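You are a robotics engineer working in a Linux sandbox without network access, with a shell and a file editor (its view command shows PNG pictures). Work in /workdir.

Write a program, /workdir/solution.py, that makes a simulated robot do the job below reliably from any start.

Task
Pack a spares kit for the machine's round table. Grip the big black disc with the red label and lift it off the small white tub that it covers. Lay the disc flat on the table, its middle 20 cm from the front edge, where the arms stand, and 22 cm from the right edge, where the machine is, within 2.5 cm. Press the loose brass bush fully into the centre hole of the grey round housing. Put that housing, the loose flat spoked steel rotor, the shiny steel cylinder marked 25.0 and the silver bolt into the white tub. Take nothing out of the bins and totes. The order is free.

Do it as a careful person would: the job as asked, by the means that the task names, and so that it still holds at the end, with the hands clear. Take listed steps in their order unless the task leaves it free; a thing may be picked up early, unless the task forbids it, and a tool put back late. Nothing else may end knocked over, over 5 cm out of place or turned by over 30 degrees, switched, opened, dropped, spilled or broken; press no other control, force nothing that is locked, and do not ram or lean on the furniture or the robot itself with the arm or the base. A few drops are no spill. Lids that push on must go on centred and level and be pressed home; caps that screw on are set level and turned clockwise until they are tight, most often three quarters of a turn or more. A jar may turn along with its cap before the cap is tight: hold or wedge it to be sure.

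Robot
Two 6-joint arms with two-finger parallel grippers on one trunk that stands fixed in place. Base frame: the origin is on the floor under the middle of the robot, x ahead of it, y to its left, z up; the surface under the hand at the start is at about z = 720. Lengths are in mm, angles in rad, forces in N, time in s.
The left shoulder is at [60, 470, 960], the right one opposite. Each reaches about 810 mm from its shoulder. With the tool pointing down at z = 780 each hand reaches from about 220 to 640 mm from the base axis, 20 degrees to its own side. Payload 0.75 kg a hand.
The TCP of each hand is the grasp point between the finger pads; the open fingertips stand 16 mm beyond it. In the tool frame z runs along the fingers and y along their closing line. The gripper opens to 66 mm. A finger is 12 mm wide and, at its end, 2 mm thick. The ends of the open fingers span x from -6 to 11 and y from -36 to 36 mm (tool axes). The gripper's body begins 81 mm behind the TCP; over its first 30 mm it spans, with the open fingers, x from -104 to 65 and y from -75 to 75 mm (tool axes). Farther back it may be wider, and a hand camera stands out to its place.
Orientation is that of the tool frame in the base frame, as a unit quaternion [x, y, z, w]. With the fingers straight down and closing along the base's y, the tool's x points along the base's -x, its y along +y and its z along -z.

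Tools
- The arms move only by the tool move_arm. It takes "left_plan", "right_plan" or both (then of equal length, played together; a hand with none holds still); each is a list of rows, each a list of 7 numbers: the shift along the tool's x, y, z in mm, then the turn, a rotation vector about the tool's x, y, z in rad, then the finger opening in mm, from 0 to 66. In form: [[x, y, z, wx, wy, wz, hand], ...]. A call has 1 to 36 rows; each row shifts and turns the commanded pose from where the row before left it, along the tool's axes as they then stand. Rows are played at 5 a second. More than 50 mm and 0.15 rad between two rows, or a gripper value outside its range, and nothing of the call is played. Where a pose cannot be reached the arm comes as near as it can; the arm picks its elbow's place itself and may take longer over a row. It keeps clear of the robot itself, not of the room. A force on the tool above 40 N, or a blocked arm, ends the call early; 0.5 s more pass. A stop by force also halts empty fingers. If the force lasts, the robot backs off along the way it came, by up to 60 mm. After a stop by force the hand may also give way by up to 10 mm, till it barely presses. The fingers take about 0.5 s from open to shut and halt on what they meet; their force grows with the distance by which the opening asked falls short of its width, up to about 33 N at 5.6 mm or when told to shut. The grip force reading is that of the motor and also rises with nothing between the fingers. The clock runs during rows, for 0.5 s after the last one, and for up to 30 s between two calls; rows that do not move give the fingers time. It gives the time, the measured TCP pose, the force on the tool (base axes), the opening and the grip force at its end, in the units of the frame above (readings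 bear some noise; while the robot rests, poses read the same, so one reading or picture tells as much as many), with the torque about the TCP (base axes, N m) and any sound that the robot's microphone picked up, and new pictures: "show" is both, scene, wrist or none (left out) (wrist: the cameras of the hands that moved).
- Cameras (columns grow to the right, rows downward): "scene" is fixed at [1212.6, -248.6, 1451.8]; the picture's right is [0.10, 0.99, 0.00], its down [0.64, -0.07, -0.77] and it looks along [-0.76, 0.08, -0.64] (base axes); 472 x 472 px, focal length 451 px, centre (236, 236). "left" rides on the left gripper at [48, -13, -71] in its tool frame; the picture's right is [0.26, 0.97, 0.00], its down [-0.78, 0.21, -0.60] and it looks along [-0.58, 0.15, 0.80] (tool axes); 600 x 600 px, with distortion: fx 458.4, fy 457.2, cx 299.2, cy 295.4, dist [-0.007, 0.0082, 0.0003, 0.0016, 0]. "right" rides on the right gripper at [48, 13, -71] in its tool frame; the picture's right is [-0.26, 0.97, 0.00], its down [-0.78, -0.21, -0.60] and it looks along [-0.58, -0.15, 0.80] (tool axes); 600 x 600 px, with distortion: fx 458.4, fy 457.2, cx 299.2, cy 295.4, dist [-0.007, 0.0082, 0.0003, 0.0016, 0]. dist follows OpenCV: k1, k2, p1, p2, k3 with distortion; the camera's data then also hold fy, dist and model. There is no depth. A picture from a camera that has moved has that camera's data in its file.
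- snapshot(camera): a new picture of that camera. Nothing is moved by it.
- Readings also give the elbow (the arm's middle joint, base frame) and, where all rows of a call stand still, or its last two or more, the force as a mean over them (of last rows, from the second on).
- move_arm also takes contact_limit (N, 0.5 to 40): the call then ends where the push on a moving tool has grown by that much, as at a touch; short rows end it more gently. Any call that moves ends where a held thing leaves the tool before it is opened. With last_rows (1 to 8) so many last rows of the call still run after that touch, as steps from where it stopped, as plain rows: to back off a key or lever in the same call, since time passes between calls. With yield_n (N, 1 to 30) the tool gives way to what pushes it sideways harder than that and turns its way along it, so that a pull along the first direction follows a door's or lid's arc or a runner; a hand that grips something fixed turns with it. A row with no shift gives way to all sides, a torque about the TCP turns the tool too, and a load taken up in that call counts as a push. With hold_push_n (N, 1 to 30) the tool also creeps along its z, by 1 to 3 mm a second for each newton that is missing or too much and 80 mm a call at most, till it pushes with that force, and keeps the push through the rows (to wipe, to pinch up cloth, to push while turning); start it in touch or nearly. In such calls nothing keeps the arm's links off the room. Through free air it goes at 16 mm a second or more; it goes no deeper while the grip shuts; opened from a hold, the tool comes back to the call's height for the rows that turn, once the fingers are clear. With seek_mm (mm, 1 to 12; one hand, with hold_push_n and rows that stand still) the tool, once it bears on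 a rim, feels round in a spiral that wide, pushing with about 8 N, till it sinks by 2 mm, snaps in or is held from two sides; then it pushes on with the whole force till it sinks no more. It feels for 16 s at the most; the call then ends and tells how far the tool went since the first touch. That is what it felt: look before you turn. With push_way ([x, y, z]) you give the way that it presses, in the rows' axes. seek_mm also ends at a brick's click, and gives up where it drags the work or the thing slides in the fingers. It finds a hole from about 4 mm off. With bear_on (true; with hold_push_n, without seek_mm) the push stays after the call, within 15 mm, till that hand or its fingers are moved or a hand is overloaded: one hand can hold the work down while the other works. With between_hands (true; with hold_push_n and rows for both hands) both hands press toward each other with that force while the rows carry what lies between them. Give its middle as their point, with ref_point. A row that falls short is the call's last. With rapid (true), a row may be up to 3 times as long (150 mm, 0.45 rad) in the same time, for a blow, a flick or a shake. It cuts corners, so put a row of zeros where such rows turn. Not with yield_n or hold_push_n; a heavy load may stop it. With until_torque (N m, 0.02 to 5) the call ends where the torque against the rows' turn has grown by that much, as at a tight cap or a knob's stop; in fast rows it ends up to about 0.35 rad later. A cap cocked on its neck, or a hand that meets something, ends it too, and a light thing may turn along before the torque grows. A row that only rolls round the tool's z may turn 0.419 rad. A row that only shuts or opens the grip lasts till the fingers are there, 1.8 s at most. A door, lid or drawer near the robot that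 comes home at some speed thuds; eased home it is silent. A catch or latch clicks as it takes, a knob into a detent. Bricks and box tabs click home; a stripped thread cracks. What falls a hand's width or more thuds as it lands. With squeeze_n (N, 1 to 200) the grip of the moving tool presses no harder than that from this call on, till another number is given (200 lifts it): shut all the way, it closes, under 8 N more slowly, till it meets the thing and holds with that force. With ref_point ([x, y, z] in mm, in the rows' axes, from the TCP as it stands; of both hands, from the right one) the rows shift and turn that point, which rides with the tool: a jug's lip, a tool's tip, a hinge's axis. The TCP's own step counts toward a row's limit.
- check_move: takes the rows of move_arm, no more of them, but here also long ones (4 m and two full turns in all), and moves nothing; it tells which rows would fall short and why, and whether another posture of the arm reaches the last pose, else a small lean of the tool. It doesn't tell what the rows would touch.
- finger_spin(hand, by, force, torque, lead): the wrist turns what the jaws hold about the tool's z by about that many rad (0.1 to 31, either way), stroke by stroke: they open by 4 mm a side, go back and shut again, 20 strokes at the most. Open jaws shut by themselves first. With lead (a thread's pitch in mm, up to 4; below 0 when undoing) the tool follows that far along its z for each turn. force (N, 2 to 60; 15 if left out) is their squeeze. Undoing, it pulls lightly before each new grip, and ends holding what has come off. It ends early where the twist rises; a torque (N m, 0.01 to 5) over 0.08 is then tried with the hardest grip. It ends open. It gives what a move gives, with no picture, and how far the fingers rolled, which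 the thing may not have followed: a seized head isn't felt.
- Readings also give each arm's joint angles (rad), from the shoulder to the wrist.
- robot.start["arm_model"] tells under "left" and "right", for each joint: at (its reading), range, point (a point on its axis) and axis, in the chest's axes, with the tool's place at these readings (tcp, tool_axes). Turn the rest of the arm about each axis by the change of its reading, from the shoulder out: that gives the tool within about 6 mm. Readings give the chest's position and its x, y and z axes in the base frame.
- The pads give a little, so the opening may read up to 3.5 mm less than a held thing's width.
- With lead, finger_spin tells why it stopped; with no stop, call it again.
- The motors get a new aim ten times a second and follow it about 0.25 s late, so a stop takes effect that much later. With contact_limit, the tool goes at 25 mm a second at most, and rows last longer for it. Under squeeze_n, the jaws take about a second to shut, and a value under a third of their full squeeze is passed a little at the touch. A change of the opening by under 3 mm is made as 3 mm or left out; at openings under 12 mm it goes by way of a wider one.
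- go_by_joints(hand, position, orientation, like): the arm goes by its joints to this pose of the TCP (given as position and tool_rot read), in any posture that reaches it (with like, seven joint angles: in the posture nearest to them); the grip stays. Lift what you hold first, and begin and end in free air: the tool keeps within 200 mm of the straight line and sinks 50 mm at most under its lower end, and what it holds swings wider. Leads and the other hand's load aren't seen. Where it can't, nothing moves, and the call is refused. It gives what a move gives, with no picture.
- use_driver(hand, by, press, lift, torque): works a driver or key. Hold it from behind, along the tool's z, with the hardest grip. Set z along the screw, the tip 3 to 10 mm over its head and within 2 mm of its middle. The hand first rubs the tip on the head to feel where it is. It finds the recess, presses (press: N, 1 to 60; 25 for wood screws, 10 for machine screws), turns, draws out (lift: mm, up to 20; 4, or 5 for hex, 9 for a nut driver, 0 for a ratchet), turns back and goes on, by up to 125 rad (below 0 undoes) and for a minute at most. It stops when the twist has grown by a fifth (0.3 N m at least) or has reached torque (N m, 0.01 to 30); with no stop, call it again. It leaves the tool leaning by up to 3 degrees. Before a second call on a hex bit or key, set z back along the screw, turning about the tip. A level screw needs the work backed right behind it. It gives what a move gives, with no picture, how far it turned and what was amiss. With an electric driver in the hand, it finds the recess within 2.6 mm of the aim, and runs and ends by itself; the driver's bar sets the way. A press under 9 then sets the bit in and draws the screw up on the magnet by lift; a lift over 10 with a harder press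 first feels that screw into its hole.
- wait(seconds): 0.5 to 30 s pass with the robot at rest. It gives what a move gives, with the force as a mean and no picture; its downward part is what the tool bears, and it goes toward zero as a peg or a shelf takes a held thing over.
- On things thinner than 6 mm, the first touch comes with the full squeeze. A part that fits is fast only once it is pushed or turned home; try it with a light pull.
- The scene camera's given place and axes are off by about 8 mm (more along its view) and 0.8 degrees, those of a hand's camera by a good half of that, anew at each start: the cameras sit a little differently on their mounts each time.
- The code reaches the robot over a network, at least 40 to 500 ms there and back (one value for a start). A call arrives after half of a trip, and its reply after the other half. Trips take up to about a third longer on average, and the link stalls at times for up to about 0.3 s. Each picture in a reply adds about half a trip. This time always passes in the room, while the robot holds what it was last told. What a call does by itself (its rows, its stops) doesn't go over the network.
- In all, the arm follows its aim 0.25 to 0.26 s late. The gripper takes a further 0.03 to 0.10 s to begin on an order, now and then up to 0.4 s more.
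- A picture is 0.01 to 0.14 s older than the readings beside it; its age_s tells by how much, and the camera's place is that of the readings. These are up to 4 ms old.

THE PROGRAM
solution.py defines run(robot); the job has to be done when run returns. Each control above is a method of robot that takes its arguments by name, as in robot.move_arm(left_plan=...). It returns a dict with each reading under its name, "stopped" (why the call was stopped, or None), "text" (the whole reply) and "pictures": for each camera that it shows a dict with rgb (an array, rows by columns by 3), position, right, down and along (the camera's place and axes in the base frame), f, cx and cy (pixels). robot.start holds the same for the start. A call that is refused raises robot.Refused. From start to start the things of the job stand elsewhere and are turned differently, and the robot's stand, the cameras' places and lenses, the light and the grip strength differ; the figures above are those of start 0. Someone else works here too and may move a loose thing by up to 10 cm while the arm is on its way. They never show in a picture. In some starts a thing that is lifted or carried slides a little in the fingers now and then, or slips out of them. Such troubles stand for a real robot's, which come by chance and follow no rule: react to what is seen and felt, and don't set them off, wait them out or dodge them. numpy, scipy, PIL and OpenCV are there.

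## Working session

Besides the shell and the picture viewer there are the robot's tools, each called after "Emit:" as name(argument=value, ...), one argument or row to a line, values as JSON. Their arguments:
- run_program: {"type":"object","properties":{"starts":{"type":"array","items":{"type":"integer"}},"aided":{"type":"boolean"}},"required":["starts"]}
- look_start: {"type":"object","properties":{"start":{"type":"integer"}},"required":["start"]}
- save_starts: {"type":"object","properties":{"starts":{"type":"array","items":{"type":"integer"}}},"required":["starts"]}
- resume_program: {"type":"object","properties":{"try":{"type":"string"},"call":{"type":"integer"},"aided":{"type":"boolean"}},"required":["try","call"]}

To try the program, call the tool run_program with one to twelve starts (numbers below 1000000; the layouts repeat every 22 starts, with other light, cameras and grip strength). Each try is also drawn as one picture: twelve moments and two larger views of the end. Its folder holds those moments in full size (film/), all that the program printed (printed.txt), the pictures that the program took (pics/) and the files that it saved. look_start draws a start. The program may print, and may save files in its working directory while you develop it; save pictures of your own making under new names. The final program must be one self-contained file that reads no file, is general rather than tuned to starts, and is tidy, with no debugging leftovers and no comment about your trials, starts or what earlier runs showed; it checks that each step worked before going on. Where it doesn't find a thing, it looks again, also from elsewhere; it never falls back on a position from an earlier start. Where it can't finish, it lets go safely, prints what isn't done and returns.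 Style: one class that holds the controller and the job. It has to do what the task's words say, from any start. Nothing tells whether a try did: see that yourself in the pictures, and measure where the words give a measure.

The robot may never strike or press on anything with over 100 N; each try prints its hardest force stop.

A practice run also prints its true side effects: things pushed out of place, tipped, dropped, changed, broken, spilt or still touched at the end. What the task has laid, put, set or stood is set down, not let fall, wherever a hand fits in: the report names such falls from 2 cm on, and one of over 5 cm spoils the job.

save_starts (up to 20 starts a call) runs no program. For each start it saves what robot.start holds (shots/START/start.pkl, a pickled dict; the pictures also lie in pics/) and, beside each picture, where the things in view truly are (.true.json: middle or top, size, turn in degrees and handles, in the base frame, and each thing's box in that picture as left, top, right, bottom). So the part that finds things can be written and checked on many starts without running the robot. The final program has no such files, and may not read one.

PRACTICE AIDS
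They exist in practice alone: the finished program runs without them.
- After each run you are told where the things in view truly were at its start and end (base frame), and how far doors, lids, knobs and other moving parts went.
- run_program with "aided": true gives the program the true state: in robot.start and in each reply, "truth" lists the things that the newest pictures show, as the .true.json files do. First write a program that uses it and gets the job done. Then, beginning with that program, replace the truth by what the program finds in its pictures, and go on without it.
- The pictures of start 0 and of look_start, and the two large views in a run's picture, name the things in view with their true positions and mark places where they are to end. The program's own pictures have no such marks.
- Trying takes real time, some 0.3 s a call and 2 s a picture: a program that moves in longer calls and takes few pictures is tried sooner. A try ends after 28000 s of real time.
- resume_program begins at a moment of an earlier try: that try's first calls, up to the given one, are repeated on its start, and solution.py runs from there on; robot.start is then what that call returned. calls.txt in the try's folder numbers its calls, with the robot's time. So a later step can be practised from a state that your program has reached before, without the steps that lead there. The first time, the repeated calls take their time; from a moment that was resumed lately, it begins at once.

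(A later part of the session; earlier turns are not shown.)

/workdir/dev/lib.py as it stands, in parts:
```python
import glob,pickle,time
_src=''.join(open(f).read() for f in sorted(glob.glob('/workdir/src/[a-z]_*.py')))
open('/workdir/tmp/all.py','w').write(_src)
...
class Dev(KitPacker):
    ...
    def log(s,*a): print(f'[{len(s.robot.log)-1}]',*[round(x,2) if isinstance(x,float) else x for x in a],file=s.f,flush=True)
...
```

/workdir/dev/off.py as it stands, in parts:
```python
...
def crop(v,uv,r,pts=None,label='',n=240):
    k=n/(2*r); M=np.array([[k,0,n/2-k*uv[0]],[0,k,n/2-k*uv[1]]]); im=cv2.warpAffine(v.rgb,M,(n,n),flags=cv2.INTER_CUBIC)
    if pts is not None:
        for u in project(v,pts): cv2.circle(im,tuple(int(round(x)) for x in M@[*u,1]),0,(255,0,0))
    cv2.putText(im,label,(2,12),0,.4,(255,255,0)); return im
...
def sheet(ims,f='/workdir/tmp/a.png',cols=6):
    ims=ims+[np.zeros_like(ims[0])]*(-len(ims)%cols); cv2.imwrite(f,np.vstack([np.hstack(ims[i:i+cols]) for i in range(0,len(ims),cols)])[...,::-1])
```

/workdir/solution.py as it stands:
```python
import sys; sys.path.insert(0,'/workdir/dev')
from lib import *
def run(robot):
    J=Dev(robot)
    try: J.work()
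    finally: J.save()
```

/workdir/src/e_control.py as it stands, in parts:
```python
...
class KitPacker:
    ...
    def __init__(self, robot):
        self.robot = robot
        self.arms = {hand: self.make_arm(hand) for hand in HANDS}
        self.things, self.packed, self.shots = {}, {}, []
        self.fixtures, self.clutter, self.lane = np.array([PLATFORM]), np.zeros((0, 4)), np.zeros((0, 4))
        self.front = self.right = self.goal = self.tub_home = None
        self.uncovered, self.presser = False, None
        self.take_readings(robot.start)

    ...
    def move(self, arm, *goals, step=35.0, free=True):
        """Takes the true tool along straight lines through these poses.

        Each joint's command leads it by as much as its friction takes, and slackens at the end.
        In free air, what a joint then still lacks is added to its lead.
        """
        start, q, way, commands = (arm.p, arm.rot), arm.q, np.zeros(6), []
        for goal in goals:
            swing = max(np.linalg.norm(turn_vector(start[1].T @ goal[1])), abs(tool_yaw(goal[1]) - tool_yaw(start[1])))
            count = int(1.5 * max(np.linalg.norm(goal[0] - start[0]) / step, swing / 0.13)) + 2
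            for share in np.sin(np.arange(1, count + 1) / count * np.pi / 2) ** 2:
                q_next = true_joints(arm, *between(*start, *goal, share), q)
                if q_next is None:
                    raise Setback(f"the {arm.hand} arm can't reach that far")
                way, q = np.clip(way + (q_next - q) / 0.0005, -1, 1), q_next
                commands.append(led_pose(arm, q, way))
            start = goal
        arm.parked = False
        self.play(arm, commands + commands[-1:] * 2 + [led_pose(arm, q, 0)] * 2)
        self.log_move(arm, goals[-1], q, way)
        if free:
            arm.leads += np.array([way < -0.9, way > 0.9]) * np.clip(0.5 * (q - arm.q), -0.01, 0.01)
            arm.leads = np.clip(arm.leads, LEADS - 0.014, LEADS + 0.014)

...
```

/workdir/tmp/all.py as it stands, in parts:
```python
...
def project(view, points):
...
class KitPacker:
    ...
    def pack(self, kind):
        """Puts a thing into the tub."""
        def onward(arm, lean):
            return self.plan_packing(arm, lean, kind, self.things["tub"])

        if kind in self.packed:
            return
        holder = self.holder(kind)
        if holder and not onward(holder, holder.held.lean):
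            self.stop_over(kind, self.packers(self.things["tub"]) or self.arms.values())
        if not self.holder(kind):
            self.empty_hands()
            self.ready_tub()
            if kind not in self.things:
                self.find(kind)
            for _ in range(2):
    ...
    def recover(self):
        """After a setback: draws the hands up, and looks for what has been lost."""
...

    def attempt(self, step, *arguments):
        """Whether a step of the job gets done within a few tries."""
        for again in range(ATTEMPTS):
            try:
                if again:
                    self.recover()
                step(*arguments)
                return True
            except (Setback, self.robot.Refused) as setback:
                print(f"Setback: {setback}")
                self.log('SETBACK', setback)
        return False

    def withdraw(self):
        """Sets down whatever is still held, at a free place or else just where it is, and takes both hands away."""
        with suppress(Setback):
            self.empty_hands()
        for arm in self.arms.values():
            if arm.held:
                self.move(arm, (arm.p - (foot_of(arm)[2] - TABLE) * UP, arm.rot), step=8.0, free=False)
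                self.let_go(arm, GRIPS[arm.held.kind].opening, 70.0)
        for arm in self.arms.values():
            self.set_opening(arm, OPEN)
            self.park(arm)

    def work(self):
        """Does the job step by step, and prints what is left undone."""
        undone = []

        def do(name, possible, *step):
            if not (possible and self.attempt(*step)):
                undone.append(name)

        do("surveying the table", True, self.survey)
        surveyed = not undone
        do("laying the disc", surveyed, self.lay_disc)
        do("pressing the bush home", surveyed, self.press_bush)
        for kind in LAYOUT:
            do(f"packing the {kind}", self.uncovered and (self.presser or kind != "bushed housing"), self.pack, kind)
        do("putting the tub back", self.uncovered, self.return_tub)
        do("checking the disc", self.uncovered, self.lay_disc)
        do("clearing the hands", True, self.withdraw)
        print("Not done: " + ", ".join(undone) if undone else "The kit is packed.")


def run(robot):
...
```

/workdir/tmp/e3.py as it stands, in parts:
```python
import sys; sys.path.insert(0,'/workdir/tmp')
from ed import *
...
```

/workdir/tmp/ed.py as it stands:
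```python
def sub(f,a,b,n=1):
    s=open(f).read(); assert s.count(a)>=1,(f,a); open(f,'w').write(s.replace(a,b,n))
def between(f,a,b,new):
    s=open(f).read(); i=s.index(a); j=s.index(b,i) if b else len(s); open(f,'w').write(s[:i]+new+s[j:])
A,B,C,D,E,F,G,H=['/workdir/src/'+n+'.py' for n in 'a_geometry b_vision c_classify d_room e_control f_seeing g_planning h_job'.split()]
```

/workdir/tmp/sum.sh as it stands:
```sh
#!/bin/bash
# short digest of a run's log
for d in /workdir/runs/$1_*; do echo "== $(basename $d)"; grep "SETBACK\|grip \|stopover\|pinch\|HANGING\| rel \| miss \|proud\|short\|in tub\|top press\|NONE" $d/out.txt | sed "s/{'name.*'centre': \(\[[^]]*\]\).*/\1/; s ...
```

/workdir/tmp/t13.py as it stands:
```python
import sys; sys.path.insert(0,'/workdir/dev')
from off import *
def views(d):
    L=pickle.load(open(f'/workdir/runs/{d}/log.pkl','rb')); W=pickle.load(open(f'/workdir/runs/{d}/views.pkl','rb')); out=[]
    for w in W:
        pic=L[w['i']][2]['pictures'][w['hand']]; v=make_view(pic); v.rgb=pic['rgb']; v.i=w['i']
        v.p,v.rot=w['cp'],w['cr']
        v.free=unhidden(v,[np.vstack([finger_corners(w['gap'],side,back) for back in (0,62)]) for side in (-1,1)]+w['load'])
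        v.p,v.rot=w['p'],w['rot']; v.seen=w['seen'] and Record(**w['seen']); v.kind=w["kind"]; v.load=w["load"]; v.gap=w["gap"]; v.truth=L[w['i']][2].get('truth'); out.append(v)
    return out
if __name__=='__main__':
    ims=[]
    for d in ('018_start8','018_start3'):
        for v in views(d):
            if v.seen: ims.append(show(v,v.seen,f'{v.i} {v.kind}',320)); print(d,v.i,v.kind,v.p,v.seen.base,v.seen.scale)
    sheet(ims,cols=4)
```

```bash
cd /workdir; cat > tmp/e4.py <<'EOF'
import sys; sys.path.insert(0,'/workdir/tmp')
from ed import *
between(H,'    def attempt(self','    def withdraw(self','''    def attempt(self, step, *arguments):
        """Whether a step of the job gets done within a few tries."""
        for _ in range(ATTEMPTS):
            try:
                if self.upset:
                    self.recover()
                step(*arguments)
                self.upset = False
                return True
            except (Setback, self.robot.Refused) as setback:
                print(f"Setback: {setback}")
                self.log('SETBACK', setback)
                self.upset = True
        return False

''')
between(H,'    def work(self)','def run(robot)','''    def work(self):
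        """Does the job step by step, and prints what is left undone."""
        surveyed = self.attempt(self.survey)
        laid = surveyed and self.attempt(self.lay_disc)
        pressed = surveyed and self.attempt(self.press_bush)
        *lower, topmost = LAYOUT
        for kind in lower * 2 + [topmost]:
            if self.uncovered and kind not in self.packed and (self.presser or kind != "bushed housing"):
                self.attempt(self.pack, kind)
        done = {"laying the disc": laid, "pressing the bush home": pressed,
                **{f"packing the {kind}": kind in self.packed for kind in LAYOUT}}
        if self.uncovered:
            done["putting the tub back"] = self.attempt(self.return_tub)
            done["laying the disc"] = self.attempt(self.lay_disc)
        done["clearing the hands"] = self.attempt(self.withdraw)
        undone = [name for name in done if not done[name]]
        print("Not done: " + ", ".join(undone) if undone else "The kit is packed.")


''')
sub(H,'''        if kind in self.packed:
            return
        holder''','''        if kind in self.packed:
            return
        holder''')
sub(E,'self.uncovered, self.presser = False, None','self.uncovered, self.upset, self.presser = False, False, None')
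EOF
python3 tmp/e4.py
cat > dev/build.py <<'EOF'
import glob,re,sys
src=''.join(open(f).read() for f in sorted(glob.glob('/workdir/src/[a-z]_*.py')))
lines=[l for l in src.split('\n') if not re.match(r'\s*self\.log(_\w+)?\(',l)]
src='\n'.join(lines)
src=re.sub(r'\n{4,}','\n\n\n',src).rstrip()+'\n'
compile(src,'solution.py','exec')
assert 'self.log' not in src and 'truth' not in src
open(sys.argv[1] if len(sys.argv)>1 else '/workdir/solution.py','w').write(src)
print(len(src.split('\n')),'lines; longest',max(map(len,src.split('\n'))))
EOF
cp solution.py dev/driver.py; python3 dev/build.py tmp/final.py; python3 -m pyflakes tmp/final.py 2>&1 | head; ls runs | tail -8; du -sh runs; df -h /workdir | tail -1
```

```text
1745 lines; longest 130
python3.13: No module named pyflakes
027_start7
027_start9
028_start10
028_start11
028_start12
028_start14
028_start16
028_start6
2.5G	runs
/dev/vda        252G  4.1G   78G   6% /
```

Emit:
run_program(
  starts=[12,16,13,15],
  aided=true,
)

```text
start 12: the program ran to its end; ended at 580 s after 236 calls; force stops 0; side effects: none; picture: runs/029_start12/film.png
truly, at the start (base frame, mm): disc middle [497.0, 0.0, 773.0], turned -90.0 degrees; tall housing middle [341.0, 95.0, 735.0], turned -174.0 degrees; rotor middle [394.0, 282.0, 726.0], turned 105.0 degrees; weighing tub middle [497.0, 0.0, 750.0], turned -90.0 degrees; setting master middle [456.0, 152.0, 732.0], turned -1.0 degrees; bolt middle [393.0, -125.0, 729.0], turned 36.0 degrees; brass bush middle [387.0, 160.0, 726.0], turned -90.0 degrees; parts scale tare button middle [351.0, 425.0, 739.0], slid to -0.0 (shut 0.0, open 2.0); parts scale middle [437.0, 480.0, 729.0], turned -90.0 degrees
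truly, at the end (base frame, mm): disc middle [520.0, -281.0, 748.0], turned -145.0 degrees; stores table top [520.0, -50.0, 720.0], turned -90.0 degrees; tall housing middle [523.0, 7.0, 753.0], turned 79.0 degrees; rotor middle [477.0, 3.0, 757.0], turned 0.0 degrees; weighing tub middle [500.0, 3.0, 750.0], turned -81.0 degrees; setting master middle [477.0, 0.0, 736.0], turned -111.0 degrees; parts scale middle [437.0, 480.0, 729.0], turned -90.0 degrees; batch card middle [420.0, 740.0, 720.0], turned -90.0 degrees
truly, parts that move: parts scale tare button slides from 0 (shut) to 2 (open) mm: -0 at the start, -0 to -0 on the way, -0 at the end
The kit is packed.

start 16: the program ran to its end; ended at 516 s after 235 calls; force stops 0; side effects: none; picture: runs/029_start16/film.png
truly, at the start (base frame, mm): disc middle [478.0, -50.0, 773.0], turned -90.0 degrees; stores table top [520.0, -100.0, 720.0], turned -90.0 degrees; tall housing middle [348.0, 28.0, 735.0], turned 3.0 degrees; rotor middle [400.0, 282.0, 726.0], turned -13.0 degrees; weighing tub middle [478.0, -50.0, 750.0], turned -90.0 degrees; setting master middle [537.0, 151.0, 732.0], turned -132.0 degrees; bolt middle [336.0, -190.0, 729.0], turned -88.0 degrees; brass bush middle [368.0, 110.0, 726.0], turned -90.0 degrees; parts scale tare button middle [332.0, 375.0, 739.0], slid to -0.0 (shut 0.0, open 2.0); parts scale middle [418.0, 430.0, 729.0], turned -90.0 degrees
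truly, at the end (base frame, mm): disc middle [516.0, -333.0, 748.0], turned -119.0 degrees; stores table top [520.0, -100.0, 720.0], turned -90.0 degrees; tall housing middle [499.0, -50.0, 746.0], turned -65.0 degrees; rotor middle [454.0, -50.0, 755.0], turned -127.0 degrees; weighing tub middle [475.0, -49.0, 750.0], turned -86.0 degrees; setting master middle [452.0, -50.0, 736.0], turned 131.0 degrees; parts scale middle [418.0, 430.0, 729.0], turned -90.0 degrees; batch card middle [420.0, 690.0, 720.0], turned -90.0 degrees
truly, parts that move: parts scale tare button slides from 0 (shut) to 2 (open) mm: -0 at the start, -0 to -0 on the way, -0 at the end
Setback: the bolt is not between the fingers
The kit is packed.

start 13: the program ran to its end; ended at 574 s after 229 calls; force stops 0; side effects: none; picture: runs/029_start13/film.png
truly, at the start (base frame, mm): disc middle [540.0, -146.0, 773.0], turned -90.0 degrees; tall housing middle [491.0, -12.0, 735.0], turned 90.0 degrees; rotor middle [583.0, 143.0, 726.0], turned -102.0 degrees; weighing tub middle [540.0, -146.0, 750.0], turned -90.0 degrees; setting master middle [547.0, 62.0, 732.0], turned 171.0 degrees; bolt middle [399.0, -317.0, 729.0], turned -79.0 degrees; brass bush middle [430.0, 14.0, 726.0], turned -90.0 degrees; parts scale tare button middle [394.0, 279.0, 739.0], slid to -0.0 (shut 0.0, open 2.0); parts scale middle [480.0, 334.0, 729.0], turned -90.0 degrees
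truly, at the end (base frame, mm): disc middle [523.0, -329.0, 748.0], turned -107.0 degrees; stores table top [520.0, -100.0, 720.0], turned -90.0 degrees; tall housing middle [540.0, -156.0, 750.0], turned 42.0 degrees; rotor middle [491.0, -147.0, 760.0], turned 178.0 degrees; weighing tub middle [515.0, -150.0, 750.0], turned -91.0 degrees; setting master middle [491.0, -147.0, 736.0], turned 135.0 degrees; bolt middle [526.0, -114.0, 733.0], turned 179.0 degrees; parts scale tare button middle [394.0, 279.0, 739.0], slid to -0.0 (shut 0.0, open 2.0); parts scale middle [480.0, 334.0, 729.0], turned -90.0 degrees; brass bush middle [544.0, -157.0, 756.0], turned -155.0 degrees
truly, parts that move: parts scale tare button slides from 0 (shut) to 2 (open) mm: -0 at the start, -0 to -0 on the way, -0 at the end
The kit is packed.

start 15: the program ran to its end; ended at 534 s after 239 calls; force stops 0; side effects: none; picture: runs/029_start15/film.png
truly, at the start (base frame, mm): disc middle [521.0, -50.0, 773.0], turned -90.0 degrees; stores table top [370.0, -100.0, 720.0], turned -90.0 degrees; tall housing middle [294.0, 66.0, 735.0], turned -10.0 degrees; rotor middle [390.0, 250.0, 726.0], turned -50.0 degrees; weighing tub middle [521.0, -50.0, 750.0], turned -90.0 degrees; setting master middle [543.0, 226.0, 732.0], turned -140.0 degrees; bolt middle [362.0, -172.0, 729.0], turned -120.0 degrees; brass bush middle [411.0, 110.0, 726.0], turned -90.0 degrees; parts scale middle [461.0, 430.0, 729.0], turned -90.0 degrees
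truly, at the end (base frame, mm): disc middle [368.0, -334.0, 748.0], turned -142.0 degrees; stores table top [370.0, -100.0, 720.0], turned -90.0 degrees; tall housing middle [519.0, -26.0, 747.0], turned 17.0 degrees; rotor middle [519.0, -70.0, 756.0], turned -63.0 degrees; weighing tub middle [520.0, -49.0, 750.0], turned -98.0 degrees; setting master middle [520.0, -73.0, 736.0], turned -158.0 degrees; bolt middle [542.0, -15.0, 733.0], turned 172.0 degrees; parts scale middle [461.0, 430.0, 729.0], turned -90.0 degrees
truly, parts that move: parts scale tare button slides from 0 (shut) to 2 (open) mm: -0 at the start, -0 to -0 on the way, -0 at the end
Setback: the right arm was stopped in row 6 (right hand): the held thing left the tool; the commanded pose is now the measured one
The kit is packed.
```

View /workdir/runs/029_start12/film.png

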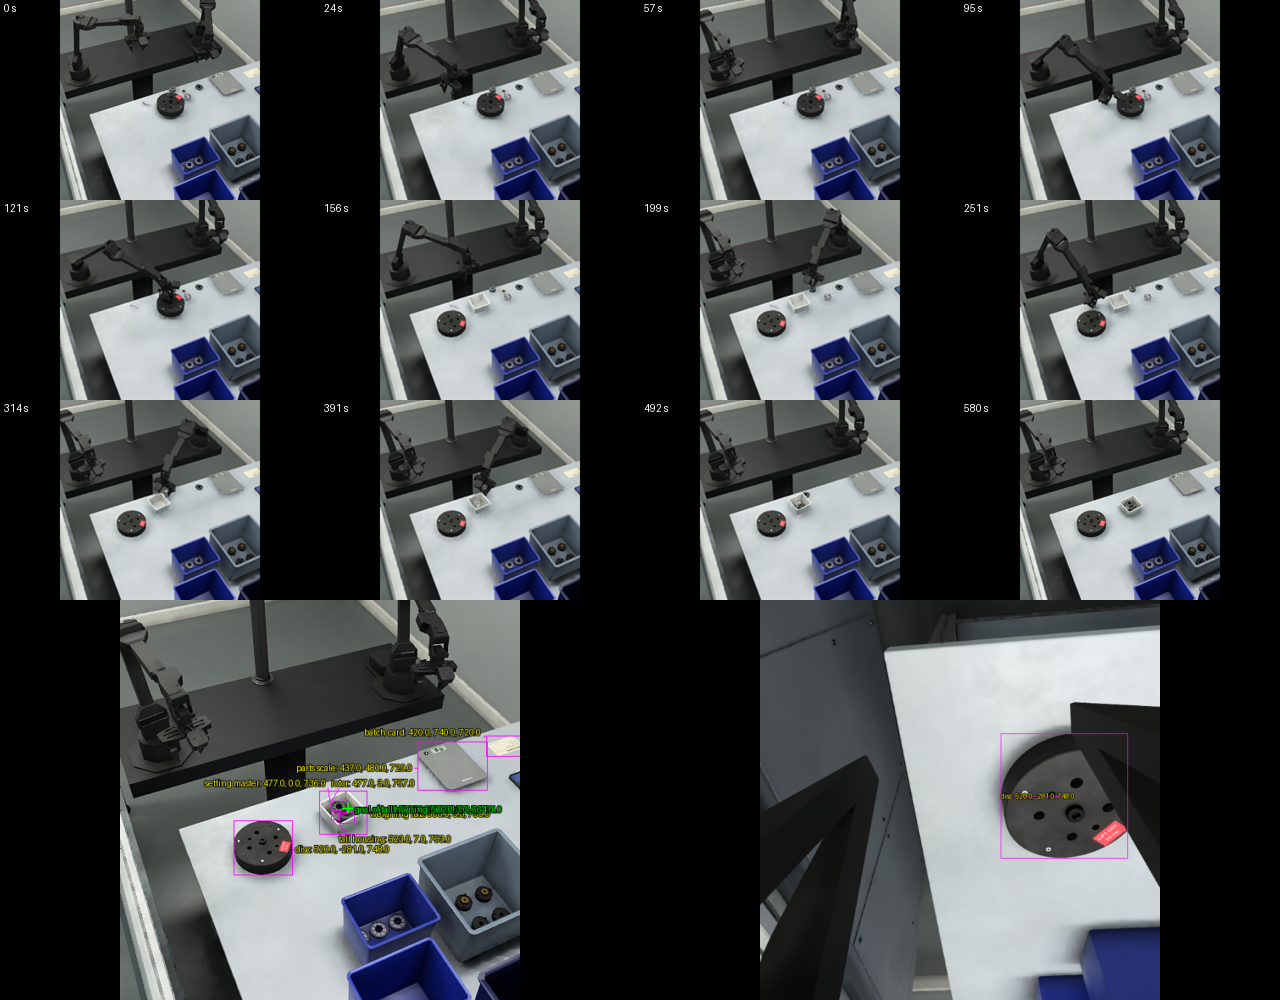

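```bash
cd /workdir; bash tmp/sum.sh 029; cat tmp/t33.py; cat tmp/t42.py
```

```text
== 029_start12
[22] grip disc right lean 26.0 yaw 47.38 cost 9.37 draw [-54.2 -58.9 0. ] ['bolt'];[22] grip bolt right lean 0.0 yaw 37.07;[32] stopover bolt [ 375. -210. 720.];[37] grip disc right lean 26.0 yaw 47.38 cost 6.37 draw [-54.2 -58.9 0. ] [];[57] grip bush left lean 0.0 yaw -44.14;[69] rel [ 1.8 0.5 62.1];[71] rel [-0.3 -0.3 37.8];[75] rel [-0. -1. 24.1];[75] miss [ 2.1 -0.3 -0.2];[80] rel [-1. 0.7 22.7];[80] miss [-0.6 -0.3 -0.3];[83] rel [-1. 0.7 19.2];[90] top press [-0.6 1.2 -0.6];[93] proud 0.01 [736.0, 749.0];[93] grip bolt right lean 10.0 yaw 43.74;[108] short 0.27;[114] in tub bolt None None;[114] see bolt NONE;[114] grip cylinder left lean 5.0 yaw -39.17;[123] stopover cylinder [360. 15. 720.];[128] grip cylinder right lean 10.0 yaw 103.02;[141] short 0.21;[147] in tub cylinder [-21.7 1.9 0.7] 0.71;[147] grip bushed housing left lean 5.0 yaw -54.11;[156] stopover bushed housing [360. 15. 720.];[161] grip bushed housing right lean 10.0 yaw 103.36;[175] short 16.62;[181] in tub bushed housing [25.6 1.3 19.8] 0.58;[181] grip rotor left lean 5.0 yaw -29.62;[190] stopover rotor [360. 30. 720.];[196] grip rotor right lean 10.0 yaw 88.85;[211] short 3.4;[217] in tub rotor [-15.9 3.6 28.8] 0.82;[217] pinch right 26.0 8.17 [442.3 -63.3 719.8] -> [491.3 -1.4 720. ];
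== 029_start13
[22] grip disc right lean 15.0 yaw 33.02 cost 2.21 draw [-38.5 -10.9 0. ] [];[43] grip housing right lean 26.0 yaw 30.83;[53] stopover housing [390. 45. 720.];[59] grip bush left lean 10.0 yaw -50.72;[71] rel [ 1.8 1.8 59.6];[73] rel [ 0.6 -0. 35.5];[77] rel [-0.3 0.7 20.6];[77] miss [-1.7 -0. -0.2];[82] rel [ 0.3 -0.6 19. ];[85] rel [-0.3 0.1 16.8];[92] top press [-2.4 3.6 -0.7];[95] proud -0.26 [736.0, 749.0];[95] grip bolt right lean 0.0 yaw 99.76;[111] short 1.51;[117] in tub bolt [ 8.1 33.1 3.6] 0.67;[117] grip cylinder left lean 32.0 yaw -39.58 cost 6.91 draw [-15.4 12.7 0. ] [];[127] stopover cylinder [390. -45. 720.];[132] grip cylinder right lean 5.0 yaw 52.02;[137] see cylinder NONE;[139] grip cylinder right lean 0.0 yaw 0.7;[151] short 0.98;[157] in tub cylinder [-20.8 2.2 1. ] 1.0;[157] grip bushed housing left lean 15.0 yaw -52.15;[166] stopover bushed housing [375. -15. 720.];[172] grip bushed housing right lean 10.0 yaw 55.22;[185] short 9.69;[191] in tub bushed housing None None;[191] see bushed housing NONE;[191] grip rotor left lean 26.0 yaw -32.25;[200] stopover rotor [390. -45. 720.];[205] grip rotor right lean 5.0 yaw 52.11;[218] short 7.26;[224] in tub rotor [-23.7 2.6 35.5] 0.79;
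== 029_start15
[22] grip disc right lean 26.0 yaw 42.74 cost 5.53 draw [-51.4 -47.5 0. ] [];[44] grip bush left lean 0.0 yaw -45.48;[50] see bush NONE;[62] rel [-0.5 -2.8 61.6];[64] rel [ 1.6 -0.5 37.1];[68] rel [-0. 0. 20.9];[68] miss [-0.4 -0.1 -0.5];[71] rel [-0.6 0.7 20.9];[73] HANGING [-0.6 0.5 20.7];[83] top press [0.3 0.4 1.5];[86] proud 1.49 [737.0, 750.0];[90] top press [1.1 1.5 0.3];[93] proud 0.24 [736.0, 749.0];[93] grip bolt right lean 10.0 yaw 62.03;[97] see bolt NONE;[111] short 0.49;[117] in tub bolt [ 32.6 -12.3 3.5] 0.73;[117] grip cylinder left lean 5.0 yaw -26.07;[126] stopover cylinder [300. -15. 720.];[131] grip cylinder right lean 5.0 yaw 61.99;[145] short -0.17;[151] in tub cylinder [-22.2 -4.8 -0.2] 1.0;[151] grip bushed housing right lean 10.0 yaw 51.84;[163] short 8.99;[169] in tub bushed housing [21. 5.3 12.4] 0.76;[169] grip rotor left lean 0.0 yaw -33.3;[178] stopover rotor [300. 15. 720.];[183] grip rotor right lean 10.0 yaw 63.61;[194] SETBACK the right arm was stopped in row 6 (right hand): the held thing left the tool;[200] see rotor NONE;[202] grip rotor right lean 10.0 yaw 63.44;[214] short 0.66;[220] in tub rotor [-19.6 -2. 28.7] 0.84;[220] pinch right 26.0 84.75 [472.7 -81.2 719.9] -> [522.4 -42.5 720. ];
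== 029_start16
[22] grip disc right lean 20.0 yaw 45.8 cost 3.09 draw [-34.9 -35.8 0. ] [];[45] grip bush left lean 0.0 yaw -49.84;[57] rel [ 0.8 -0.7 60.7];[59] rel [-0.2 0.5 34. ];[63] rel [ 0.6 -0.8 19.2];[66] rel [ 0.7 -1. 16.8];[73] top press [-1.4 0.7 -0.2];[76] proud 0.5 [736.0, 749.0];[76] grip bolt right lean 5.0 yaw 90.58;[80] grip bolt right lean 5.0 yaw 89.54;[87] SETBACK the bolt is not between the fingers;[93] grip bolt right lean 5.0 yaw 94.04;[106] short 2.38;[112] in tub bolt None None;[112] see bolt NONE;[112] grip cylinder left lean 15.0 yaw -33.91;[122] stopover cylinder [420. 30. 720.];[127] grip cylinder right lean 15.0 yaw 84.0 cost 7.48 draw [-11.8 -16.2 0. ] [];[137] stopover cylinder [ 420. -210. 720.];[144] grip cylinder right lean 5.0 yaw 35.95;[157] short 0.89;[163] in tub cylinder [-23.5 1.9 6. ] 0.95;[163] grip bushed housing right lean 10.0 yaw 61.2;[175] short 11.85;[181] in tub bushed housing None None;[181] see bushed housing NONE;[181] grip rotor left lean 5.0 yaw -28.8;[191] stopover rotor [360. 15. 720.];[196] grip rotor right lean 5.0 yaw 88.12;[210] short 1.82;[216] in tub rotor [-20.1 0.9 28.7] 0.86;[216] pinch right 15.0 3.64 [447. -78.8 719.9] -> [473.9 -44.1 720. ];
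import sys; sys.path.insert(0,'/workdir/tmp')
from t13 import *
ims=[]
for v in views(sys.argv[1]):
    if v.kind=='tub' and v.seen: 
        uv=project(v,v.seen.base+40*UP); ims.append(crop(v,uv,min(300,95*v.seen.scale),None,f'{v.i}',380))
sheet(ims[1:],cols=4)
import sys; sys.path.insert(0,'/workdir/tmp')
from t13 import *
ims=[]
for d in sys.argv[1:]:
  for v in views(d):
    if v.kind=='tub' and v.load and v.seen:
        s=v.seen; im=v.rgb.copy()
        for u in project(v,outline('tub',s.base,s.yaw,v.p)[0]): cv2.circle(im,tuple(int(round(x)) for x in u),1,(255,0,0))
        im=cv2.resize(im,(400,400),interpolation=cv2.INTER_AREA); cv2.putText(im,f'{d[4:]} {v.i} {s.fit:.2f} {s.in_view:.2f}',(2,14),0,.5,(255,255,0)); ims.append(im)
sheet(ims[:12],cols=4)
```

```bash
cd /workdir; for d in runs/02[5-9]_*; do echo -n "$(basename $d): "; grep -h "short\|in tub" $d/out.txt | sed 's/^\[[0-9]*\] //; s/in tub//; s/None None/-/' | tr '\n' ';' | sed 's/  */ /g'; echo; done; cat tmp/t13.py; cat dev/off.py
```

```text
025_start0:  bolt [10.3 32.6 3.6] 0.75; cylinder [-21.4 -0.6 1.2] 0.97; bushed housing -; rotor [-24.3 -2.8 35.4] 0.92;
025_start1:  bolt [10.4 33.5 3.6] 0.66; cylinder [-21.3 0.1 0.6] 0.81; bushed housing [24.9 1.3 3.6] 0.75; rotor [-18.1 1.7 32.6] 0.87;
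025_start2:  bolt [ 8. -30.4 3.6] 0.61; cylinder [-22.5 -2. -1.1] 1.0; bushed housing [24.2 0.8 5.1] 0.74; rotor [-19.4 -2.1 26.7] 0.85;
025_start8:  cylinder [-23.1 -0.7 2.9] 0.93; rotor [-18.3 0.6 25.6] 0.83;
026_start4: short 5.89; bolt [ 8.2 30.9 3.5] 0.7;short 0.37; cylinder [-22.7 2.6 1.1] 0.9;short 0.34; bushed housing [25. -3.9 2.4] 0.8;short 0.86; rotor -;
026_start5: short 2.2; bolt [ 8.6 -29.7 3.6] 0.62;short 0.29; cylinder [-23.3 -3.5 2.6] 0.98;short 0.79; bushed housing [23.4 2.1 4.5] 0.82;short 0.32; rotor [-18.7 -2.7 25.7] 0.77;
026_start6: 
026_start8: short 1.72; bolt [ 7.2 30.7 3.7] 0.69;short 0.58; cylinder [-23. -0.5 2.4] 1.0;short 0.73; bushed housing [24. -3. 3.7] 0.79;short 1.58; rotor [-17.2 1.5 26.2] 0.87;
027_start4: short 1.94; bolt [ 8.7 31.7 3.6] 0.69;short 0.08; cylinder [-22.8 1. 1.7] 0.95;short 1.29; bushed housing [24.5 -2.5 1.4] 0.81;short 0.81; rotor [-15.5 0.9 24.9] 0.83;
027_start6: short 3.55; bolt [10.3 29.9 3.6] 0.72;short 0.27; cylinder [-19.2 -0.3 1.6] 1.0;short 11.13; bushed housing -;short 3.36; rotor [-23.3 0.3 32.9] 0.92;
027_start7: short 1.24; bolt [ 8.7 33. 3.6] 0.65;short 0.64; cylinder [-22.6 2.7 1.5] 0.85;short 0.4; bushed housing [23.4 -4.2 5.4] 0.76;short 0.35; rotor [-17.9 -5.6 23.8] 0.89;
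027_start9: short 2.46; bolt [ 9.2 33.6 3.6] 0.77;short 0.28; cylinder [-22.8 1.8 1.9] 1.0;short 2.59; bushed housing [23.3 -2.4 5.5] 0.78;short -0.44; rotor [-18.2 0.7 25.6] 0.93;
028_start10: short 2.54; bolt [12.5 34.8 3.6] 0.68;short 6.62; cylinder [-22.3 3.6 1. ] 0.81;short 2.81; bushed housing [24.4 -2.4 5.2] 0.75;short 1.52; rotor [-18.1 1.2 26. ] 0.88;
028_start11: short 2.46; bolt [ 8.1 33.9 3.6] 0.72;short -0.53; cylinder [-22.7 1.7 1.6] 0.92;short -0.1; bushed housing [24.2 -3.7 3.2] 0.76;short -0.15; rotor -;
028_start12: short 2.27;
028_start14: short 0.41; bolt -;short 7.34; cylinder [-23.1 -4.1 0.9] 1.0;short -0.04; bushed housing [23.4 3.1 4.7] 0.71;short 1.77; rotor [-18.2 -0.5 33.6] 0.84;
028_start16: short 0.64; bolt [13.8 32.1 3.5] 0.72;short 0.18; bushed housing [22.7 -3.1 5.6] 0.82;
028_start6: short 2.94; bolt -;short 8.43; cylinder [-21.9 4.3 0.9] 0.92;short 3.86; bushed housing [24.2 -3.9 3.2] 0.75; rotor -;short -0.21; rotor [-18. -3.1 27.2] 0.86;
029_start12: short 0.27; bolt -;short 0.21; cylinder [-21.7 1.9 0.7] 0.71;short 16.62; bushed housing [25.6 1.3 19.8] 0.58;short 3.4; rotor [-15.9 3.6 28.8] 0.82;
029_start13: short 1.51; bolt [ 8.1 33.1 3.6] 0.67;short 0.98; cylinder [-20.8 2.2 1. ] 1.0;short 9.69; bushed housing -;short 7.26; rotor [-23.7 2.6 35.5] 0.79;
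029_start15: short 0.49; bolt [ 32.6 -12.3 3.5] 0.73;short -0.17; cylinder [-22.2 -4.8 -0.2] 1.0;short 8.99; bushed housing [21. 5.3 12.4] 0.76;short 0.66; rotor [-19.6 -2. 28.7] 0.84;
029_start16: short 2.38; bolt -;short 0.89; cylinder [-23.5 1.9 6. ] 0.95;short 11.85; bushed housing -;short 1.82; rotor [-20.1 0.9 28.7] 0.86;
import sys; sys.path.insert(0,'/workdir/dev')
from off import *
def views(d):
    L=pickle.load(open(f'/workdir/runs/{d}/log.pkl','rb')); W=pickle.load(open(f'/workdir/runs/{d}/views.pkl','rb')); out=[]
    for w in W:
        pic=L[w['i']][2]['pictures'][w['hand']]; v=make_view(pic); v.rgb=pic['rgb']; v.i=w['i']
        v.p,v.rot=w['cp'],w['cr']
        v.free=unhidden(v,[np.vstack([finger_corners(w['gap'],side,back) for back in (0,62)]) for side in (-1,1)]+w['load'])
        v.p,v.rot=w['p'],w['rot']; v.seen=w['seen'] and Record(**w['seen']); v.kind=w["kind"]; v.load=w["load"]; v.gap=w["gap"]; v.truth=L[w['i']][2].get('truth'); out.append(v)
    return out
if __name__=='__main__':
    ims=[]
    for d in ('018_start8','018_start3'):
        for v in views(d):
            if v.seen: ims.append(show(v,v.seen,f'{v.i} {v.kind}',320)); print(d,v.i,v.kind,v.p,v.seen.base,v.seen.scale)
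    sheet(ims,cols=4)
import sys; sys.path.insert(0,'/workdir/dev')
from lib import *
class Fake:
    Refused=Exception
    def __init__(s,start): s.start=start
    def snapshot(s,camera): return s.next
def load(d):
    L=pickle.load(open(f'/workdir/runs/{d}/log.pkl','rb')); F=Fake(L[0][2]); J=Dev.__new__(Dev); J.f=sys.stdout; KitPacker.__init__(J,Spy(F)); V=[]
    for i,(n,kw,r) in enumerate(L):
        J.robot.eat(r)
        if n=='snapshot':
            if kw['camera']!='scene':
                F.next=r; v=J.take_view(J.arms[kw['camera']]); v.i=i; v.rgb=r['pictures'][kw['camera']]['rgb']; v.truth=dict(J.robot.truth); V.append(v)
        else: J.take_readings(r)
    return J,V,L
def crop(v,uv,r,pts=None,label='',n=240):
    k=n/(2*r); M=np.array([[k,0,n/2-k*uv[0]],[0,k,n/2-k*uv[1]]]); im=cv2.warpAffine(v.rgb,M,(n,n),flags=cv2.INTER_CUBIC)
    if pts is not None:
        for u in project(v,pts): cv2.circle(im,tuple(int(round(x)) for x in M@[*u,1]),0,(255,0,0))
    cv2.putText(im,label,(2,12),0,.4,(255,255,0)); return im
def show(v,s,label='',n=240):
    pts=outline(s.kind,s.base,s.yaw,v.p)[0] if s.kind!='bolt' else s.base+7*UP+np.array([[x,y,0] for x in range(-29,30,2) for y in ((-9,9) if x<-21 else (-5,5))])@turn(s.yaw*UP).T
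    return crop(v,project(v,s.base+SHAPES[s.kind].top*.7*UP),(SHAPES[s.kind].radius*1.25+6)*s.scale,pts,label+' %.2f'%s.fit,n)
def sheet(ims,f='/workdir/tmp/a.png',cols=6):
    ims=ims+[np.zeros_like(ims[0])]*(-len(ims)%cols); cv2.imwrite(f,np.vstack([np.hstack(ims[i:i+cols]) for i in range(0,len(ims),cols)])[...,::-1])
```

```bash
cd /workdir; cat > tmp/t50.py <<'EOF'
import sys; sys.path.insert(0,'/workdir/tmp')
from t13 import *
ims=[]
for d in sys.argv[1:]:
    vs=[v for v in views(d) if v.kind=='tub' and v.seen and not v.load]
    out=open(d+'/out.txt').read()
    import re
    idx=[int(x) for x in re.findall(r'\[(\d+)\] in tub',out)]
    for i in idx:
        v=[v for v in vs if v.i==i]
        if not v: continue
        v=v[-1]
        uv=project(v,v.seen.base+30*UP); ims.append(crop(v,uv,min(300,80*v.seen.scale),None,f'{d[5:]} {v.i}',320))
sheet(ims,cols=4)
EOF
python3 tmp/t50.py runs/029_*
```

```text
Traceback (most recent call last):
  File "/workdir/tmp/t50.py", line 5, in <module>
    vs=[v for v in views(d) if v.kind=='tub' and v.seen and not v.load]
                   ~~~~~^^^
  File "/workdir/tmp/t13.py", line 4, in views
    L=pickle.load(open(f'/workdir/runs/{d}/log.pkl','rb')); W=pickle.load(open(f'/workdir/runs/{d}/views.pkl','rb')); out=[]
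                  ~~~~^^^^^^^^^^^^^^^^^^^^^^^^^^^^^^^^^^^
FileNotFoundError: [Errno 2] No such file or directory: '/workdir/runs/runs/029_start12/log.pkl'
```

```bash
cd /workdir; sed -i "s#out=open(d+'/out.txt')#out=open('runs/'+d+'/out.txt')#; s#d\[5:\]#d#" tmp/t50.py; python3 tmp/t50.py $(cd runs; ls -d 029_*); for s in 12 13 15 16; do echo == $s; grep -B14 "short" runs/029_start$s/out.txt | grep -A14 "see tub" | grep "see tub\|->\|mv\|short" | sed -n '1,200p' | cut -c1-170 | tail -22 | head -15; done
```

```text
== 12
[166]       -> [363.6  13.  720. ]
[167]   mv r t 417.2 to [363.  14. 749.] err [-0.7 -1.5 -3.6] D 547 F [9.5, 14.9, -4.2] gap 65.9  
[168]   mv r t 419.1 to [363.  14. 749.] err [-0.2 -0.4  3.2] D 547 F [-9.5, -12.5, 1.3] gap 65.9  
[171]   mv r t 424.4 to [364.  14. 767.] err [0.6 0.2 0.9] D 547 F [-2.0, -1.7, -2.3] gap 46.5 bushed housing 
[173]   see tub [444.6 -66.1 718.7] yaw 7 fit 0.67 view 0.59 truth ([447.0, -62.0, 750.0], 720.0, -83.0, 0)
[173]       -> [443.6 -65.8 719.4]
[174]   mv r t 434.5 to [463. -66. 826.] err [ 1.1  1.6 -1.5] D 549 F [0.4, 0.1, -3.3] gap 46.5 bushed housing 
[175]   mv r t 438.5 to [469. -67. 754.] err [ 6.5  6.9 18.6] D 549 F [-5.6, -4.3, 8.1] gap 46.5 bushed housing 
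[175] short 16.62
[199]       -> [363.   27.5 719.9]
[200]   mv r t 501.2 to [363.  25. 761.] err [-0.4  0.2  2.7] D 551 F [-2.3, -2.9, -2.1] gap 65.5  
[201]       -> [363.3  27.4 720. ]
[202]   mv r t 503.8 to [363.  25. 761.] err [-0.4  0.1 -0.2] D 551 F [8.3, 13.7, -3.3] gap 65.5  
[203]   mv r t 506.2 to [363.  28. 741.] err [-0.5 -0.9 -0.6] D 554 F [2.9, 5.2, -2.9] gap 65.5  
[206]   mv r t 511.9 to [363.  27. 754.] err [-0.4 -0.8 -1.2] D 553 F [3.5, 5.3, -2.5] gap 51.9 rotor 
== 13
[175]       -> [376.5 -17.9 720.1]
[176]   mv r t 443.4 to [374. -21. 776.] err [-1.9 -1.  -1.1] D 513 F [-7.4, -7.8, -2.0] gap 65.9  
[177]       -> [376.4 -18.3 720.2]
[178]   mv r t 446.7 to [377. -18. 749.] err [-1.3 -1.2 -2. ] D 518 F [-4.8, -6.7, -1.9] gap 65.9  
[181]   mv r t 451.9 to [376. -18. 762.] err [0.7 0.7 0.4] D 519 F [3.7, 5.5, -2.9] gap 46.7 bushed housing 
[183]   see tub [ 506.1 -162.1  720. ] yaw -3 fit 0.93 view 0.46 truth ([501.0, -154.0, 750.0], 720.0, -92.0, 0)
[183]       -> [ 506.2 -162.3  720. ]
[184]   mv r t 461.4 to [ 525. -166.  821.] err [-0.   0.1  0.3] D 531 F [9.9, 8.0, -1.1] gap 46.7 bushed housing 
[185]   mv r t 465.6 to [ 530. -168.  749.] err [ 4.5  2.5 11.7] D 532 F [-8.1, -6.1, 5.7] gap 46.1 bushed housing 
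[185] short 9.69
[206]   mv l t 520.2 to [ 300.  420. 1000.] err [-1.5  1.6 -0.5] D 342 F [-1.9, 2.0, -7.0] gap 65.6  
[207]   mv r t 525.7 to [387. -50. 830.] err [-1.7 -0.6 -1.4] D 519 F [2.7, 3.5, -0.5] gap 65.9  
[208]       -> [391.8 -47.6 719.7]
[209]   mv r t 529.2 to [392. -47. 760.] err [-1.7  0.2  0.2] D 520 F [2.8, 5.6, -0.6] gap 65.9  
[210]       -> [391.3 -48.  719.9]
== 15
[152]   mv r t 351.0 to [283.  62. 838.] err [-0.4 -0.9  0.3] D 547 F [-5.1, -13.2, -3.8] gap 66.0  
[153]       -> [293.6  71.8 720.1]
[154]   mv r t 354.5 to [291.  69. 776.] err [-1.1  0.3  0.1] D 553 F [-6.8, -15.1, -1.4] gap 66.0  
[155]       -> [292.8  71.8 720.2]
[156]   mv r t 357.2 to [293.  73. 749.] err [-1.4 -0.9 -1.5] D 557 F [3.7, 8.8, -3.2] gap 66.0  
[159]   mv r t 361.7 to [292.  72. 762.] err [0.2 0.2 1.2] D 556 F [6.4, 15.7, -3.0] gap 44.0 bushed housing 
[161]   see tub [467.2 -87.1 719.4] yaw 86 fit 0.92 view 0.48 truth ([467.0, -93.0, 750.0], 720.0, -95.0, 0)
[161]       -> [467.7 -88.1 719.6]
[162]   mv r t 371.4 to [466. -69. 821.] err [ 0.3 -1.   0.4] D 548 F [-2.2, -3.3, -2.5] gap 44.0 bushed housing 
[163]   mv r t 375.4 to [465. -64. 749.] err [ 2.9  3.  11. ] D 548 F [-6.2, -6.7, 3.2] gap 43.2 bushed housing 
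[163] short 8.99
[203]   mv r t 461.4 to [296.   1. 829.] err [-0.3  0.4 -2.4] D 498 F [-2.6, -5.7, -3.7] gap 66.0  
[204]       -> [300.7  15.4 719.9]
[205]   mv r t 464.9 to [300.  13. 761.] err [-0.6  0.9  0.3] D 505 F [-0.6, -1.8, -2.6] gap 66.0  
[206]       -> [300.7  14.9 720. ]
== 16
[164]   mv r t 366.0 to [332.  25. 838.] err [ 2.  -0.3 -0.6] D 538 F [9.7, 13.7, -0.8] gap 66.0  
[165]       -> [341.3  33.8 720.2]
[166]   mv r t 368.7 to [339.  30. 776.] err [ 1.3 -0.1  2.2] D 538 F [1.6, 0.6, -1.0] gap 66.0  
[167]       -> [342.   33.7 720.6]
[168]   mv r t 371.4 to [343.  35. 750.] err [-0.2 -0.8 -0.5] D 543 F [3.2, 5.4, -1.6] gap 66.0  
[173]   see tub [443.7 -82.6 720.1] yaw 2 fit 0.87 view 0.61 truth ([446.0, -84.0, 750.0], 720.0, -89.0, 0)
[173]       -> [443.3 -82.8 720. ]
[174]   mv r t 385.0 to [463. -85. 822.] err [-1.3 -1.6 -0.9] D 533 F [-5.3, -5.5, -2.7] gap 45.9 bushed housing 
[175]   mv r t 388.8 to [468. -86. 750.] err [ 4.8  6.5 13.9] D 537 F [7.6, 8.3, 6.2] gap 45.9 bushed housing 
[175] short 11.85
[198]   mv r t 443.6 to [361.   9. 830.] err [-0.7 -0.6  1.2] D 556 F [-7.5, -13.0, -3.1] gap 66.0  
[199]       -> [361.6  11.7 720. ]
[200]   mv r t 446.4 to [362.  12. 760.] err [-1.1  0.4 -3. ] D 554 F [9.4, 16.1, -2.8] gap 66.0  
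[201]       -> [362.1  12.1 720.2]
[202]   mv r t 448.5 to [362.  13. 760.] err [-0.  -1.1 -0.4] D 554 F [1.0, 0.7, -2.6] gap 66.0  
```

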